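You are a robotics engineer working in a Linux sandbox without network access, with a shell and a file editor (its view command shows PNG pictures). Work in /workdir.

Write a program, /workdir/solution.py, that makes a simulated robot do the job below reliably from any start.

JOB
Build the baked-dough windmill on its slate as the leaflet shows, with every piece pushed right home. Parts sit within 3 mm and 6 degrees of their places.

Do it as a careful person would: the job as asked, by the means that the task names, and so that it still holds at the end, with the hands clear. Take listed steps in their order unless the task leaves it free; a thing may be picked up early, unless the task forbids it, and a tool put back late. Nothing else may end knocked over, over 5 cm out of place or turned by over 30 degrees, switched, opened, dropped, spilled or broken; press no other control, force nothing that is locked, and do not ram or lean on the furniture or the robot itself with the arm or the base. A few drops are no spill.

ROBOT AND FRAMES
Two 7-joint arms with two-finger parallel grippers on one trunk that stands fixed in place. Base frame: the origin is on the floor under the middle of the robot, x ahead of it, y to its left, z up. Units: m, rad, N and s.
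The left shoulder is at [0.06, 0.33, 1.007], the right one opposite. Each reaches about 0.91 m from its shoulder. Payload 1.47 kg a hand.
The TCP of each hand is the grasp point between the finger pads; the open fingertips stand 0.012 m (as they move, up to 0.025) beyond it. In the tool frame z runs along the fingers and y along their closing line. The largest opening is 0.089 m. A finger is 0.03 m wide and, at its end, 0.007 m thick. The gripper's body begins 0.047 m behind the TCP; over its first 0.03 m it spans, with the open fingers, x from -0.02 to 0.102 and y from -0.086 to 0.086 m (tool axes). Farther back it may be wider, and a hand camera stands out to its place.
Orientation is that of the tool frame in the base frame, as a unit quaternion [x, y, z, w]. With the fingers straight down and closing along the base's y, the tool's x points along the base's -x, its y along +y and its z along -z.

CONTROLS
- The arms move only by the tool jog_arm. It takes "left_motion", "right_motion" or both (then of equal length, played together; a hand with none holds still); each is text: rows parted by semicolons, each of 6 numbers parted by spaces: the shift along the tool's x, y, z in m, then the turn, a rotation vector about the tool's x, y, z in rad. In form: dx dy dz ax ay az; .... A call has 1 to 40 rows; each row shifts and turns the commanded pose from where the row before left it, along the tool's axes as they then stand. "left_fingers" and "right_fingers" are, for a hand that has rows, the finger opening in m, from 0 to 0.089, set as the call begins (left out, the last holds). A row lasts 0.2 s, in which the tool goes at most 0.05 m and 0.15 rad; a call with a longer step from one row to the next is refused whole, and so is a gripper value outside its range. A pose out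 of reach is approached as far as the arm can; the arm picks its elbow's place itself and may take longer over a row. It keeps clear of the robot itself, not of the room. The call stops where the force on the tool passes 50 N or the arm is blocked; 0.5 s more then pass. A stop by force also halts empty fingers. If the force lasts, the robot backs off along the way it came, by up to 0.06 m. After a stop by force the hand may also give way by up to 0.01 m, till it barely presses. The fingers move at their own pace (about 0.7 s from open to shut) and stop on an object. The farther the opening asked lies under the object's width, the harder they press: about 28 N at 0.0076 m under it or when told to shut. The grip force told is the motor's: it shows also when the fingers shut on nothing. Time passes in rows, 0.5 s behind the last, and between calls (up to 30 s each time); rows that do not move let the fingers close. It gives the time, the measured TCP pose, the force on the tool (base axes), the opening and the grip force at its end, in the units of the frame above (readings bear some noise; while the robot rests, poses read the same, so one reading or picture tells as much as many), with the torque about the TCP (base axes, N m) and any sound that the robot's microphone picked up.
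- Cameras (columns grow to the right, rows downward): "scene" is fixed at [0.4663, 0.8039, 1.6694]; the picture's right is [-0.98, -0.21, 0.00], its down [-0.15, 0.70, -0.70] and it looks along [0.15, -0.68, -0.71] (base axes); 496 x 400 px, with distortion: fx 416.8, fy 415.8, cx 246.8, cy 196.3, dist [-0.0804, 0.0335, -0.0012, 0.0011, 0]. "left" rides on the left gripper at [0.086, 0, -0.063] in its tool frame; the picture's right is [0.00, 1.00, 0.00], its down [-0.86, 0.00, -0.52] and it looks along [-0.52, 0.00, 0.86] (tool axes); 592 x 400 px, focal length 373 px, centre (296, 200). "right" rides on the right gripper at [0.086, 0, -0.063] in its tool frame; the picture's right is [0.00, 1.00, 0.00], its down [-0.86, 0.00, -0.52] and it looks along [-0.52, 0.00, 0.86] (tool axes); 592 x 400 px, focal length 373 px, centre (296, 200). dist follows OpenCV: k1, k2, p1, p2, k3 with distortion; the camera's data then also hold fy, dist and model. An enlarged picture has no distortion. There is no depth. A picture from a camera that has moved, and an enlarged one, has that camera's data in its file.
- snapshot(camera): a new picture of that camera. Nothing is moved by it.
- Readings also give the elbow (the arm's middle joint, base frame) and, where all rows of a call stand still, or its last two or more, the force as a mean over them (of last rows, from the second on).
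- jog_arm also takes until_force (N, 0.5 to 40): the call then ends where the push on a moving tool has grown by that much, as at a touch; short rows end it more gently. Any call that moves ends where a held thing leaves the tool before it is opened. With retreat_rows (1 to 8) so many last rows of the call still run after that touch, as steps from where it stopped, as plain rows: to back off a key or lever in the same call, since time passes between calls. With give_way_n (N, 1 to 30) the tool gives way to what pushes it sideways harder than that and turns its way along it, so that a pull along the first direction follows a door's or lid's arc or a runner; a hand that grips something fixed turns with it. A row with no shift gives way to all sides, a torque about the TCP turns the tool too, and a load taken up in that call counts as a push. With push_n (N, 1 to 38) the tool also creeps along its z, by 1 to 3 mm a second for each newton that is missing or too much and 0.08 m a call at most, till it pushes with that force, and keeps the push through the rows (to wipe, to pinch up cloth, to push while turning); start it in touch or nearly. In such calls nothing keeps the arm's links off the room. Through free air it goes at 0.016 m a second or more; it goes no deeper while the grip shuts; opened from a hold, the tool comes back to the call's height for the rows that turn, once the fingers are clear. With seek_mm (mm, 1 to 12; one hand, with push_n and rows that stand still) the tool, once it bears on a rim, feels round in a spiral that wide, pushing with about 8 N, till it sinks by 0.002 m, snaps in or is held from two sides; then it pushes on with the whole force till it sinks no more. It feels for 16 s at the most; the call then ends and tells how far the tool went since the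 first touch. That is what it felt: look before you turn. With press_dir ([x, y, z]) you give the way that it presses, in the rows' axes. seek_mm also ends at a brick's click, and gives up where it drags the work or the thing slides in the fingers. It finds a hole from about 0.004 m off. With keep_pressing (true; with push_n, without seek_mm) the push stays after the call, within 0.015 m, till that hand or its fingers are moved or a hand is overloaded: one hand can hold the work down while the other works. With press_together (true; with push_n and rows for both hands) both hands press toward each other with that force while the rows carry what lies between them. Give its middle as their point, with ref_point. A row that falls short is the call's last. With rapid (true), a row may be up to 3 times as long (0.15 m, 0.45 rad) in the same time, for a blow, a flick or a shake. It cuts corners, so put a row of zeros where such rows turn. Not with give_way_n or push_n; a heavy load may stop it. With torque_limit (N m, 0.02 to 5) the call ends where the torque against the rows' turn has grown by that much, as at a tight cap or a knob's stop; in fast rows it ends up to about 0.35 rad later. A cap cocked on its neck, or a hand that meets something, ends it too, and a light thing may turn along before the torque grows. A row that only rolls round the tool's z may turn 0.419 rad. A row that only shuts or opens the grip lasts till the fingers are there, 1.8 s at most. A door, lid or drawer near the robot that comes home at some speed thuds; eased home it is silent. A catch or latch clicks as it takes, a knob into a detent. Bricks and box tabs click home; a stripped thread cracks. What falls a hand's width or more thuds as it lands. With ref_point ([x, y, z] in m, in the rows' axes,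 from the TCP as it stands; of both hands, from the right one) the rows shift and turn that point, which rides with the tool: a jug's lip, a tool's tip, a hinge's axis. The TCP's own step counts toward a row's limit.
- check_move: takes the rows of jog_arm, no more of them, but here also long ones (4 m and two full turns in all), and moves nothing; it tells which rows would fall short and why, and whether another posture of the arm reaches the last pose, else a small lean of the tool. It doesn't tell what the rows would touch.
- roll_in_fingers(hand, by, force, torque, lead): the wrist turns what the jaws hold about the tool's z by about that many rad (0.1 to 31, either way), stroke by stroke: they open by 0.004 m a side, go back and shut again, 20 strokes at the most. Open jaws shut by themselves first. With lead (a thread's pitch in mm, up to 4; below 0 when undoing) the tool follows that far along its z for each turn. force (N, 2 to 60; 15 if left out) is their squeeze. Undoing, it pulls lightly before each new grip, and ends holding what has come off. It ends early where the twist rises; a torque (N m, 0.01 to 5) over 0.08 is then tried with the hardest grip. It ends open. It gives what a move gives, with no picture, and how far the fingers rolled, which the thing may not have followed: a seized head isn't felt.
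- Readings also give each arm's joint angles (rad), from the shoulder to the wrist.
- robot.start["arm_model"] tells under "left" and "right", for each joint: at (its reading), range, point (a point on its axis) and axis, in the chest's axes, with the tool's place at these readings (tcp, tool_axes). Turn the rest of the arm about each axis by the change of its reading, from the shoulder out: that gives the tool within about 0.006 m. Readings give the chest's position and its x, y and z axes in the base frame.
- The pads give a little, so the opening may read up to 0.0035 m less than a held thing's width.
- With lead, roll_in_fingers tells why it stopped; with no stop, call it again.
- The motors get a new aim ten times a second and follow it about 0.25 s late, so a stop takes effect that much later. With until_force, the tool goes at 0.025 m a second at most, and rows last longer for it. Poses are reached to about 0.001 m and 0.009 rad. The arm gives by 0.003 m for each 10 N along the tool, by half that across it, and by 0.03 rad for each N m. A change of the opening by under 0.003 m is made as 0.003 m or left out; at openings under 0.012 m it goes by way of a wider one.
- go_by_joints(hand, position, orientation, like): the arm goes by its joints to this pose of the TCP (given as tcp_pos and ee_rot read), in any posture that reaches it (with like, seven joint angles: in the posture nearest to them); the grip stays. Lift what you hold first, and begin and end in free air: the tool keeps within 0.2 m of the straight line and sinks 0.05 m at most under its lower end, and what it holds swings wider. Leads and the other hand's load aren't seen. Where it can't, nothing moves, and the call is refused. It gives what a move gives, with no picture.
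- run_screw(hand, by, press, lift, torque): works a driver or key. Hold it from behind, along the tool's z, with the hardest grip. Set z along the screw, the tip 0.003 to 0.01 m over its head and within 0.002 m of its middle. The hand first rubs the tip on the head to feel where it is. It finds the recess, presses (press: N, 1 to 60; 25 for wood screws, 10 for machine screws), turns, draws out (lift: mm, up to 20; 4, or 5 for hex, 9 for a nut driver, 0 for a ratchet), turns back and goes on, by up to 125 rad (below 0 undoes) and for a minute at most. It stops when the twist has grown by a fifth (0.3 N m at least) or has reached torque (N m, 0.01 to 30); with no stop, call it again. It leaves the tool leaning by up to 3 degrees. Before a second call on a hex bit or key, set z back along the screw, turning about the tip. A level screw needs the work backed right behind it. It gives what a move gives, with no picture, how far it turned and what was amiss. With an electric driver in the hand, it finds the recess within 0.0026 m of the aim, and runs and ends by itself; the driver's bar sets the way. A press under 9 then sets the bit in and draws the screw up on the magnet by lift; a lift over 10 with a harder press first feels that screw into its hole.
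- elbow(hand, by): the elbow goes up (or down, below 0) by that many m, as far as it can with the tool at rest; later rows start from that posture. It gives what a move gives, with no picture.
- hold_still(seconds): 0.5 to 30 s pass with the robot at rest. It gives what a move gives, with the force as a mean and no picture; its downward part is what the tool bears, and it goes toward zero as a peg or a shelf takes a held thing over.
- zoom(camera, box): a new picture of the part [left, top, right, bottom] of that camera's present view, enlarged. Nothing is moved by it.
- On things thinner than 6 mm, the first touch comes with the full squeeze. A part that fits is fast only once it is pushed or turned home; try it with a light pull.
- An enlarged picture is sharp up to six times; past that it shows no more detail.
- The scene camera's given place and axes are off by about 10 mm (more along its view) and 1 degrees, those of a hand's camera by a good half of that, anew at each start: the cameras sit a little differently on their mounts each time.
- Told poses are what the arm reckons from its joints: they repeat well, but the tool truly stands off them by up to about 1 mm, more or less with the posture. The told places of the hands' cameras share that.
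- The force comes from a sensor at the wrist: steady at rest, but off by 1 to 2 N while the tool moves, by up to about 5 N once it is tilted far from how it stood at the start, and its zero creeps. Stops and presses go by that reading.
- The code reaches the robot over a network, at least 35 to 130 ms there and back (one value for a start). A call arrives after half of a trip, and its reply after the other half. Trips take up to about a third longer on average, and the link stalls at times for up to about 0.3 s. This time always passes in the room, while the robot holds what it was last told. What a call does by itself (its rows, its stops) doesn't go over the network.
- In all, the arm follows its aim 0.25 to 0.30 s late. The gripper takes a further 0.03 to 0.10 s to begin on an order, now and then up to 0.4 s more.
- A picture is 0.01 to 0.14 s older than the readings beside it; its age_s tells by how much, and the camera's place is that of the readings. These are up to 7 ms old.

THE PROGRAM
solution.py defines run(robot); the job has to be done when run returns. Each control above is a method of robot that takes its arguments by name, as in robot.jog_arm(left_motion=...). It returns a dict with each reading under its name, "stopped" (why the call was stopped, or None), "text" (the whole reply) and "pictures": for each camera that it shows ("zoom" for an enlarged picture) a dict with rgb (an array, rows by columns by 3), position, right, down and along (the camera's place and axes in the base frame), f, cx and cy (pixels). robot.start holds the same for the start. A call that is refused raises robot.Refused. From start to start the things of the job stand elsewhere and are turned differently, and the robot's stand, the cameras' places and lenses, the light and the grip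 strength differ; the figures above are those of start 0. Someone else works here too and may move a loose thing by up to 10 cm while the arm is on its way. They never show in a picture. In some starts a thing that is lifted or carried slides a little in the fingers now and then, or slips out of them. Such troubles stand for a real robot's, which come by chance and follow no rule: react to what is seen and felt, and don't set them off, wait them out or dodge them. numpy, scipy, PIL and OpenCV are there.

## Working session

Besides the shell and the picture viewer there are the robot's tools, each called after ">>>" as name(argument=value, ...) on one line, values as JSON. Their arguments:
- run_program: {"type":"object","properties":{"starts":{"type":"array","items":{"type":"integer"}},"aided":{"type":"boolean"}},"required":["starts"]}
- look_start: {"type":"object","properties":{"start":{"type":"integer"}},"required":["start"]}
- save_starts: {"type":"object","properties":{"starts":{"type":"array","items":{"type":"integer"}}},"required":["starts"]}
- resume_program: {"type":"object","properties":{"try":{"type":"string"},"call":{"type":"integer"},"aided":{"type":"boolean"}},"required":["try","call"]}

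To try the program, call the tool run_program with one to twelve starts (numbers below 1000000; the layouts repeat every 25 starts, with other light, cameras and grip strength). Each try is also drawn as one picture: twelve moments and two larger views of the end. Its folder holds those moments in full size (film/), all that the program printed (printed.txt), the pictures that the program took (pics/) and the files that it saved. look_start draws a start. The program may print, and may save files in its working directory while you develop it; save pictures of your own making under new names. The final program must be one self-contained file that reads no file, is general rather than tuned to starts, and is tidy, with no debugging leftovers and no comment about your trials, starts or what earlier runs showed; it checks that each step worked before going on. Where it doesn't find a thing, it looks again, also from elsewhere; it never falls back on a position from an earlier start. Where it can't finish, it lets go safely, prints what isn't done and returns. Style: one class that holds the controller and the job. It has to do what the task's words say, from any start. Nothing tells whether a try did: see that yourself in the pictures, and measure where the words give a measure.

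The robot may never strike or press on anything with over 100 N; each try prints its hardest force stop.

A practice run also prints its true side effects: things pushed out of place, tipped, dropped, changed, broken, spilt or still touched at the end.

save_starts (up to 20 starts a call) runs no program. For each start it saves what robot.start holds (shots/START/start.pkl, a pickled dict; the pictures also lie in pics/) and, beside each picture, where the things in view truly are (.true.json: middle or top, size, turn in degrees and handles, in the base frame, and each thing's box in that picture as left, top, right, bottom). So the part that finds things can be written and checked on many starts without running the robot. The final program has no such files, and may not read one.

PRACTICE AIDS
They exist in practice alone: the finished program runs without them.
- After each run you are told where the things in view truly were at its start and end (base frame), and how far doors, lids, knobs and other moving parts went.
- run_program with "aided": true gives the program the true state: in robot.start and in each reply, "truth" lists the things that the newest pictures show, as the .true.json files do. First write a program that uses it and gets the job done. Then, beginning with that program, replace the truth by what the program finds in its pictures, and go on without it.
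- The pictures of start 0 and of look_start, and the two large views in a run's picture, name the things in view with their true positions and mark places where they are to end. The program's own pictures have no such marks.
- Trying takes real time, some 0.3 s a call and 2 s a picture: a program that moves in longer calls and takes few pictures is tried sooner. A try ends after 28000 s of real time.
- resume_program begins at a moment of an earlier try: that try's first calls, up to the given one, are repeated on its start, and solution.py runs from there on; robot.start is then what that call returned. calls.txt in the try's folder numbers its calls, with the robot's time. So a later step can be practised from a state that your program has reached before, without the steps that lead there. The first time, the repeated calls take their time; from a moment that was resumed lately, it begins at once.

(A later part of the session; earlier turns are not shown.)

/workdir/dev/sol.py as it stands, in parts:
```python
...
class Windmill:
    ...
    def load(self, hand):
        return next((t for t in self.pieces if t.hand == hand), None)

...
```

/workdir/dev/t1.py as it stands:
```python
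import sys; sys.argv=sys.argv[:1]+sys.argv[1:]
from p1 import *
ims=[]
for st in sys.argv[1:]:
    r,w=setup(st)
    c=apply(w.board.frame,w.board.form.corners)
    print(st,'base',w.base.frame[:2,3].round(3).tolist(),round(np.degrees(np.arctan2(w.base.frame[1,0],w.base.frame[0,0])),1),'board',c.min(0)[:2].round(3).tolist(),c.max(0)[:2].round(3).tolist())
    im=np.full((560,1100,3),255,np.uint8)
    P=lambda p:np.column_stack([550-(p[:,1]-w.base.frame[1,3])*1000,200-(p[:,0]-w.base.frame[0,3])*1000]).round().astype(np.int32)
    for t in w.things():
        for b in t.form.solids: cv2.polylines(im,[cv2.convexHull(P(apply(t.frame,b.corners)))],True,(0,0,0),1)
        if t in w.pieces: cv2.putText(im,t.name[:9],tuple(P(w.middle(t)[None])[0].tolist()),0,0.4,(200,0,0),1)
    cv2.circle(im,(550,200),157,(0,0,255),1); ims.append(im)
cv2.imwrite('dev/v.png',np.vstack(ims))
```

```bash
cd /workdir && sed -i 's/if t in w.pieces:/if any(t is p for p in w.pieces):/' dev/t1.py && python dev/t1.py 107 117; tail -45 runs/015_start17/solution.py; cat runs/015_start17/printed.txt | cut -c1-260
```

```text
107 base [0.683, 0.056] 90.7 board [0.429, -0.4] [0.772, 0.441]
117 base [0.723, -0.075] 88.2 board [0.481, -0.498] [0.822, 0.341]
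def camat(target,az,lean,dist,roll=0):
    T=outward([0,0,0],az,31.07+lean)@CAM@spin(Z,roll); T[:3,3]=np.array(target)-T[:3,2]*dist
    return T@inv(CAM)
def gpose(xy,low,w,az): return outward([xy[0],xy[1],low+tip(w)],az,0)
def viewpose(c,h,target,d,dist):
    d=unit(np.array(d,float)); best=None; q0=np.array(c.now[h+'_joint angles'])
    for roll in range(0,360,15):
        x=unit(np.cross(d,Z)); T=pose(np.array(target)-d*dist,np.column_stack([x,np.cross(d,x),d]))@spin(Z,roll)@inv(CAM)
        q,room=posture(c.arms[h],T[None])
        if at_ease(c.arms[h],q,T[None])[0] and room[0]>0.02 and (T[2,3]-0.25*T[2,2])>0.97:
            k=np.abs(q[0]-q0).sum()
            if best is None or k<best[0]: best=(k,T)
    return best[1]
def run(robot):
    c=Ctl(robot); b=[t for t in robot.start['truth'] if t['name']=='windmill base'][0]; print(b)
    park={'left':outward([0.36,0.50,1.08],25,20),'right':outward([0.36,-0.50,1.08],-25,20)}
    c.reset('left',park['left']); c.reset('right',park['right'])
    if b['yaw']>0:
        B=pose(np.array(b['centre'])+[0,0,0.011],[0,0,np.radians(b['yaw'])]); h='right' if b['centre'][1]<0 else 'left'
        p=apply(B,[0,0.018,0]); sg=1 if h=='left' else -1; tilt=25 if h=='left' else 0
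        G=outward([0,0,0],b['yaw']+(180 if h=='left' else 0),tilt); corner=np.array([-0.0145*(tilt>0),0,tip(0.075)]); G[:3,3]=[p[0],p[1],0.7658]-G[:3,:3]@corner-(G[:3,0]*[1,1,0])*0.007*(tilt>0)
        print(c.go(h,shifted(G,[0,0,0.06]),fingers=0.0795)); c.jog(h,[shifted(G,[0,0,0.013])],rest=2); F0=robot.hold_still(seconds=1)[h+'_force']; c.pic(h,'pre')
        for dx,dy in [(0,0)]+[(dx,dy) for dx in (0,1.2,-1.2) for dy in (0.7,-0.7,1.4,-1.4,0,2.1,-2.1)]:
            H=shifted(G,[dx*MM,dy*MM,0]); c.jog(h,[shifted(H,[0,0,0.011])],rest=1)
            c.jog(h,[shifted(H,[0,0,-0.002])],_step=0.003,until_force=5,log=f'down {dx} {dy} {H[2,3]:.4f}')
            if c.tool(h)[2,3]<G[2,3]+0.003: G=H; break
        c.jog(h,[shifted(G,[0,0,0.001])]); c.jog(h,[],fingers=0.069,rest=2,log='grip'); c.pic(h,'in')
        c.jog(h,[shifted(G,[0,0,0.02])],_step=0.004,rest=2,log='lift'); r=robot.hold_still(seconds=1); print(F0,r[h+'_force'],r[h+'_moment']); c.truth('windmill base')
        c.jog(h,[shifted(G,[0,0,0.055])],_step=0.01,log='high'); c.truth('windmill base')
        if F0[2]-r[h+'_force'][2]>3:
            path=[shifted(B@spin(Z,sg*a)@inv(B)@G,[0,0,0.055]) for a in range(5,181,5)]; c.jog(h,path,log='turn'); c.truth('windmill base'); G=shifted(path[-1],[0,0,-0.055])
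        c.jog(h,[shifted(G,[0,0,0.015])],_step=0.01); c.jog(h,[shifted(G,[0,0,-0.004])],_step=0.003,until_force=8,log='set'); c.jog(h,[],fingers=0.0795,rest=2); c.jog(h,[shifted(G,[0,0,0.06])],_step=0.01); c.truth('windmill base')
        return
    S=np.array([0.47,0.0,1.04])
    for h,v,sg,items in (('left','right',1,[('cap',(0.4125,0.167),0.754,0.026,30,0.05),('dsail',(0.6725,0.3095),0.754,0.032,-90,0.1)]),('right','left',-1,[('roof',(0.4445,-0.128),0.76,0.056,93,0.16)])):
        c.go(v,viewpose(c,v,S,[0,sg,0],0.27))
        for n,xy,low,w,az,sz in items:
            G=gpose(xy,low,w,az); c.go(h,shifted(G,[0,0,0.03]),fingers=w+0.016,rest=1); c.pic(h,n+'_pre'); c.jog(h,[G],_step=0.01); c.jog(h,[],fingers=w-0.004,rest=2,log='grip'); c.jog(h,[shifted(G,[0,0,0.1])],rest=0)
            for i,(a,t) in enumerate(((-90*sg,0),(0,0),(-90*sg,55))):
                T=outward([0,0,0],a,t); T[:3,3]=S-T[:3,2]*0.03
                if c.go(h,T): c.pic(v,f'{n}_{i}',S+T[:3,2]*0.0,sz)
                if i==0: c.pic(h,f'{n}_own')
            c.go(h,shifted(G,[0,0,0.1]),rest=0); c.jog(h,[shifted(G,[0,0,0.018])],rest=2); c.jog(h,[shifted(G,[0,0,-0.002])],_step=0.004,until_force=4)
            c.jog(h,[],fingers=min(0.089,w+0.012)); c.jog(h,[shifted(G,[0,0,0.1])],rest=0)
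        c.go(h,park[h]); c.go(v,park[v])
{'name': 'windmill base', 'centre': [0.722, -0.077, 0.763], 'size': [0.25, 0.19, 0.022], 'yaw': 88.0, 'tilt': 0, 'foot_top_z': [0.752, 0.774]}
True
down 0 0 0.7827 t 18.3 [0.7043, -0.0765, 0.7892] err [-0.3  0.1 -8.5 -1.4  1.4 -1. ] F [-0.2, -0.2, 0.1] o 0.0788 0.1 ["stopped in row 4 (right hand): the force on the tool changed by as much as was asked; the commanded pose now lies on the row's line, as far 
down 0 0.7 0.7827 t 20.7 [0.7041, -0.0753, 0.7909] err [ -0.1  -0.4 -10.2  -1.4   1.4  -1. ] F [0.4, 0.0, 0.8] o 0.0788 0.1 ["stopped in row 4 (right hand): the force on the tool changed by as much as was asked; the commanded pose now lies on the row's line, a
down 0 -0.7 0.7827 t 23.2 [0.7041, -0.077, 0.7904] err [-0.1 -0.1 -9.7  1.5  4.2 -1. ] F [-0.7, 0.4, 1.9] o 0.0792 0.5 ["stopped in row 5 (right hand): the force on the tool changed by as much as was asked; the commanded pose now lies on the row's line, as far
down 0 1.4 0.7827 t 25.5 [0.7039, -0.0753, 0.7908] err [  0.1   0.3 -10.1  -0.   -2.8   1.9] F [-0.3, -0.7, 1.5] o 0.0792 0.1 ["stopped in row 4 (right hand): the force on the tool changed by as much as was asked; the commanded pose now lies on the row's line,
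down 0 -1.4 0.7827 t 28.0 [0.7043, -0.0772, 0.7906] err [-0.3 -0.6 -9.9 -0.  -0.   1.9] F [-0.7, -0.2, 1.1] o 0.0788 0.2 ["stopped in row 4 (right hand): the force on the tool changed by as much as was asked; the commanded pose now lies on the row's line, as f
down 0 0 0.7827 t 30.5 [0.7045, -0.0769, 0.7903] err [-0.5  0.5 -9.6  1.5  4.2  1.9] F [-0.8, -0.8, 2.1] o 0.0792 0.0 ["stopped in row 5 (right hand): the force on the tool changed by as much as was asked; the commanded pose now lies on the row's line, as far 
down 0 2.1 0.7827 t 32.9 [0.7036, -0.0744, 0.7908] err [  0.4   0.1 -10.1  -1.5  -4.2  -3.8] F [-0.7, -0.6, 1.6] o 0.0792 0.1 ["stopped in row 4 (right hand): the force on the tool changed by as much as was asked; the commanded pose now lies on the row's line,
down 0 -2.1 0.7827 t 35.4 [0.7044, -0.0778, 0.7909] err [ -0.4  -0.7 -10.2  -0.   -2.8   4.7] F [-0.7, -0.4, 1.7] o 0.0788 0.0 ["stopped in row 4 (right hand): the force on the tool changed by as much as was asked; the commanded pose now lies on the row's line
down 1.2 0.7 0.7827 t 37.7 [0.7046, -0.0756, 0.7908] err [  0.6  -0.1 -10.1  -4.2   1.5  -5.2] F [-0.4, -0.3, 0.7] o 0.0788 0.2 ["stopped in row 4 (right hand): the force on the tool changed by as much as was asked; the commanded pose now lies on the row's lin
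down 1.2 -0.7 0.7827 t 40.2 [0.705, -0.0771, 0.7906] err [ 0.2  0.  -9.9  5.7 -0.1  4.7] F [-0.5, -0.3, 0.8] o 0.0788 0.4 ["stopped in row 4 (right hand): the force on the tool changed by as much as was asked; the commanded pose now lies on the row's line, as 
down 1.2 1.4 0.7827 t 42.6 [0.7049, -0.0754, 0.7908] err [  0.3   0.4 -10.1  -4.2   1.5  -3.8] F [0.2, -0.6, 0.8] o 0.0788 0.5 ["stopped in row 4 (right hand): the force on the tool changed by as much as was asked; the commanded pose now lies on the row's line
down 1.2 -1.4 0.7827 t 45.0 [0.7053, -0.0773, 0.7907] err [ -0.1  -0.5 -10.    5.7  -0.1   3.3] F [-0.6, -0.3, 1.1] o 0.0788 0.1 ["stopped in row 4 (right hand): the force on the tool changed by as much as was asked; the commanded pose now lies on the row's li
down 1.2 0 0.7827 t 47.6 [0.7049, -0.0764, 0.7836] err [ 0.3  0.  -2.9 -2.9 -5.6 -6.6] F [-1.2, -0.3, 0.3] o 0.0788 0.0 ["stopped in row 5 (right hand): the force on the tool changed by as much as was asked; the commanded pose now lies on the row's line, as fa
grip t 49.8 [0.7046, -0.0764, 0.7837] err [ 0.6  0.   0.  -5.7  0.1 -3.8] F [-1.8, 2.5, 0.1] o 0.0768 22.9 []
lift t 51.9 [0.7014, -0.0779, 0.787] err [  3.8   1.5  15.7   5.3 -22.7   1.9] F [0.0, 0.1, -18.8] o 0.0768 22.1 []
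[0.0, -0.3, 0.0] [-0.6, 0.2, -18.3] [-0.07, 0.24, 0.03]
   truth windmill base [0.718, -0.079, 0.765] 88.0 1
high t 56.0 [0.6939, -0.0788, 0.7897] err [ 11.3   2.4  48.   10.5 -48.3   1.9] F [-0.5, -0.9, -11.1] o 0.0768 22.2 ['stops so far: 1', 'stopped in row 7 (right hand): the arm was blocked; the commanded pose is now the measured one']
   truth windmill base [0.71, -0.079, 0.767] 88.0 2
turn t 61.4 [0.7359, -0.0583, 0.8922] err [    2.9   -19.3   -54.5    22.5    69.6 -1310.1] F [-0.4, -0.2, 6.1] o 0.0692 0.1 ['right hand out of reach, approached as far as the arm can: row 23 (row 23: the arm is stretched; short by 0.004 m and 0.087 rad)', 's
   truth windmill base [0.706, -0.085, 0.768] -15.0 2
None t 64.8 [0.7319, -0.0826, 0.7918] err [  6.9   5.    5.9   3.7 -29.8  -1. ] F [-5.6, -6.2, 21.5] o 0.0824 13.5 ['stops so far: 1']
set t 66.0 [0.7326, -0.0818, 0.7949] err [  6.2   4.2 -16.2  -1.9 -29.7  -1. ] F [-0.2, -0.3, 1.4] o 0.0784 0.4 ['stops so far: 1', "stopped in row 3 (right hand): the force on the tool changed by as much as was asked; the commanded pose now lies on the row's 
None t 67.1 [0.7327, -0.0814, 0.7948] err [-0.1 -0.4  0.1 -2.8  0.   0. ] F [-0.1, 0.1, 0.4] o 0.0796 0.2 ['stops so far: 1']
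None t 68.5 [0.7346, -0.0799, 0.8229] err [ 4.2  2.3 19.8 -1.6 -9.9 -1. ] F [-0.1, -0.2, 0.1] o 0.0796 0.1 ['right hand out of reach, approached as far as the arm can: row 4 (row 4: the arm is stretched; short by 0.011 m and 0.0 rad)', 'stops so far: 1']
   truth windmill base [0.706, -0.084, 0.768] -16.0 2
```

View /workdir/dev/v.png

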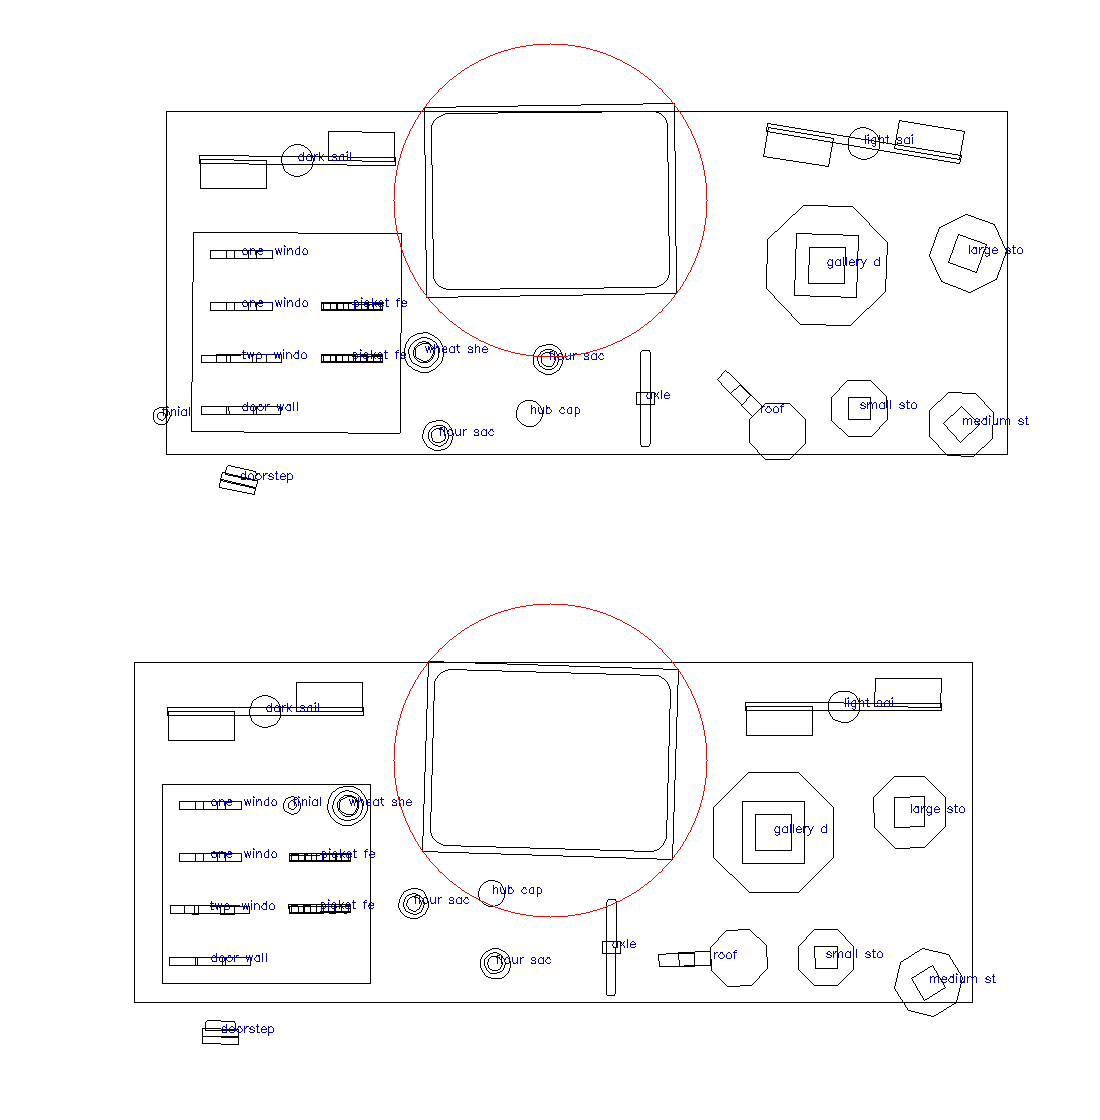

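```bash
cd /workdir && python -c "
import cv2,numpy as np,json
ims=[cv2.resize(cv2.imread(f'shots/{s}/pics/000_scene.png'),None,fx=1.7,fy=1.7,interpolation=cv2.INTER_CUBIC) for s in (7,17)]
cv2.imwrite('dev/v.png',np.hstack(ims))
import glob
for s in (7,17):
    print([ (t['name'],t['centre'],t['size']) for f in glob.glob(f'shots/{s}/pics/*scene*.true.json') for t in (lambda j:j if isinstance(j,list) else j.get('things',j))(json.load(open(f))) if 'leaf' in t['name'] or 'board' in t['name']])
"
```

```text
[]
[]
```

View /workdir/dev/v.png

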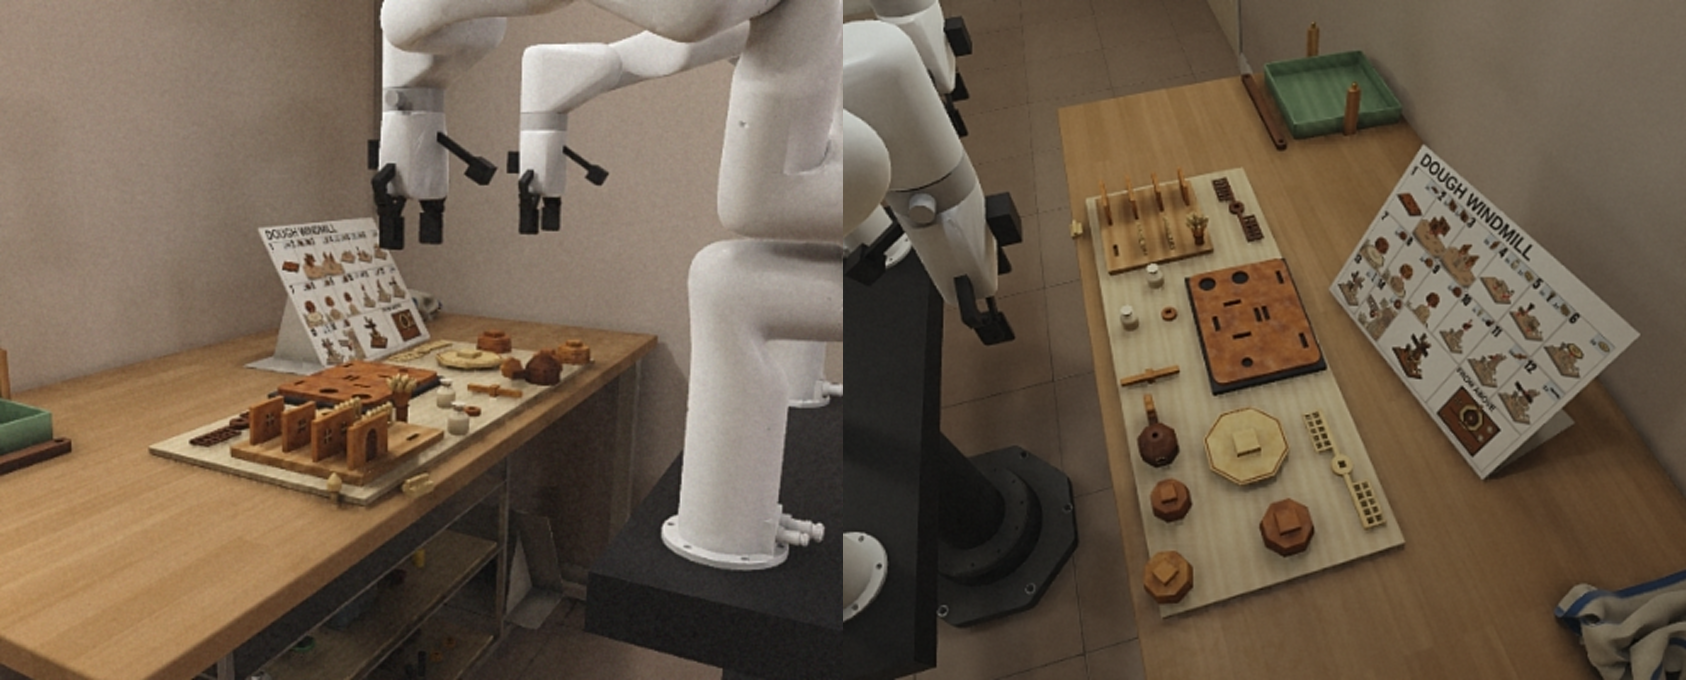

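```bash
cd /workdir && python -c "
import cv2,numpy as np,json,glob
ims=[]
for s in range(25):
    im=cv2.imread(f'shots/{s}/pics/000_scene.png'); c=json.load(open(f'shots/{s}/pics/000_scene.json'))
    j=json.load(open(f'shots/{s}/pics/000_scene.true.json')); j=j if isinstance(j,list) else j.get('things',j)
    b=[t for t in j if 'base' in t['name']]; b=np.array(b[0]['centre']) if b else np.array([.66,0,0])
    xs,ys=np.meshgrid(b[0]+np.arange(.25,-.35,-.004),b[1]+np.arange(.72,-.72,-.004),indexing='ij')
    P=np.stack([xs,ys,0*xs+.74],-1)-c['position']; R=np.array([c['right'],c['down'],c['along']]); q=P@R.T
    uv=cv2.projectPoints(q.reshape(-1,3),np.zeros(3),np.zeros(3),np.array([[c['f'],0,c['cx']],[0,c.get('fy',c['f']),c['cy']],[0,0,1]]),np.array(c.get('dist',[0]*5),float))[0].reshape(*xs.shape,2).astype(np.float32)
    o=cv2.remap(im,uv[...,0],uv[...,1],cv2.INTER_LINEAR); o=(255*(o/255.)**.7).astype(np.uint8)
    cv2.rectangle(o,(180-135,62-22),(180+135,62+62),(255,0,0),1); cv2.putText(o,str(s),(3,12),0,.45,(0,0,255),1); ims.append(o)
cv2.imwrite('dev/v.png',np.vstack([np.hstack(ims[i:i+5]) for i in range(0,25,5)]))
"
```

```text
(no output)
```

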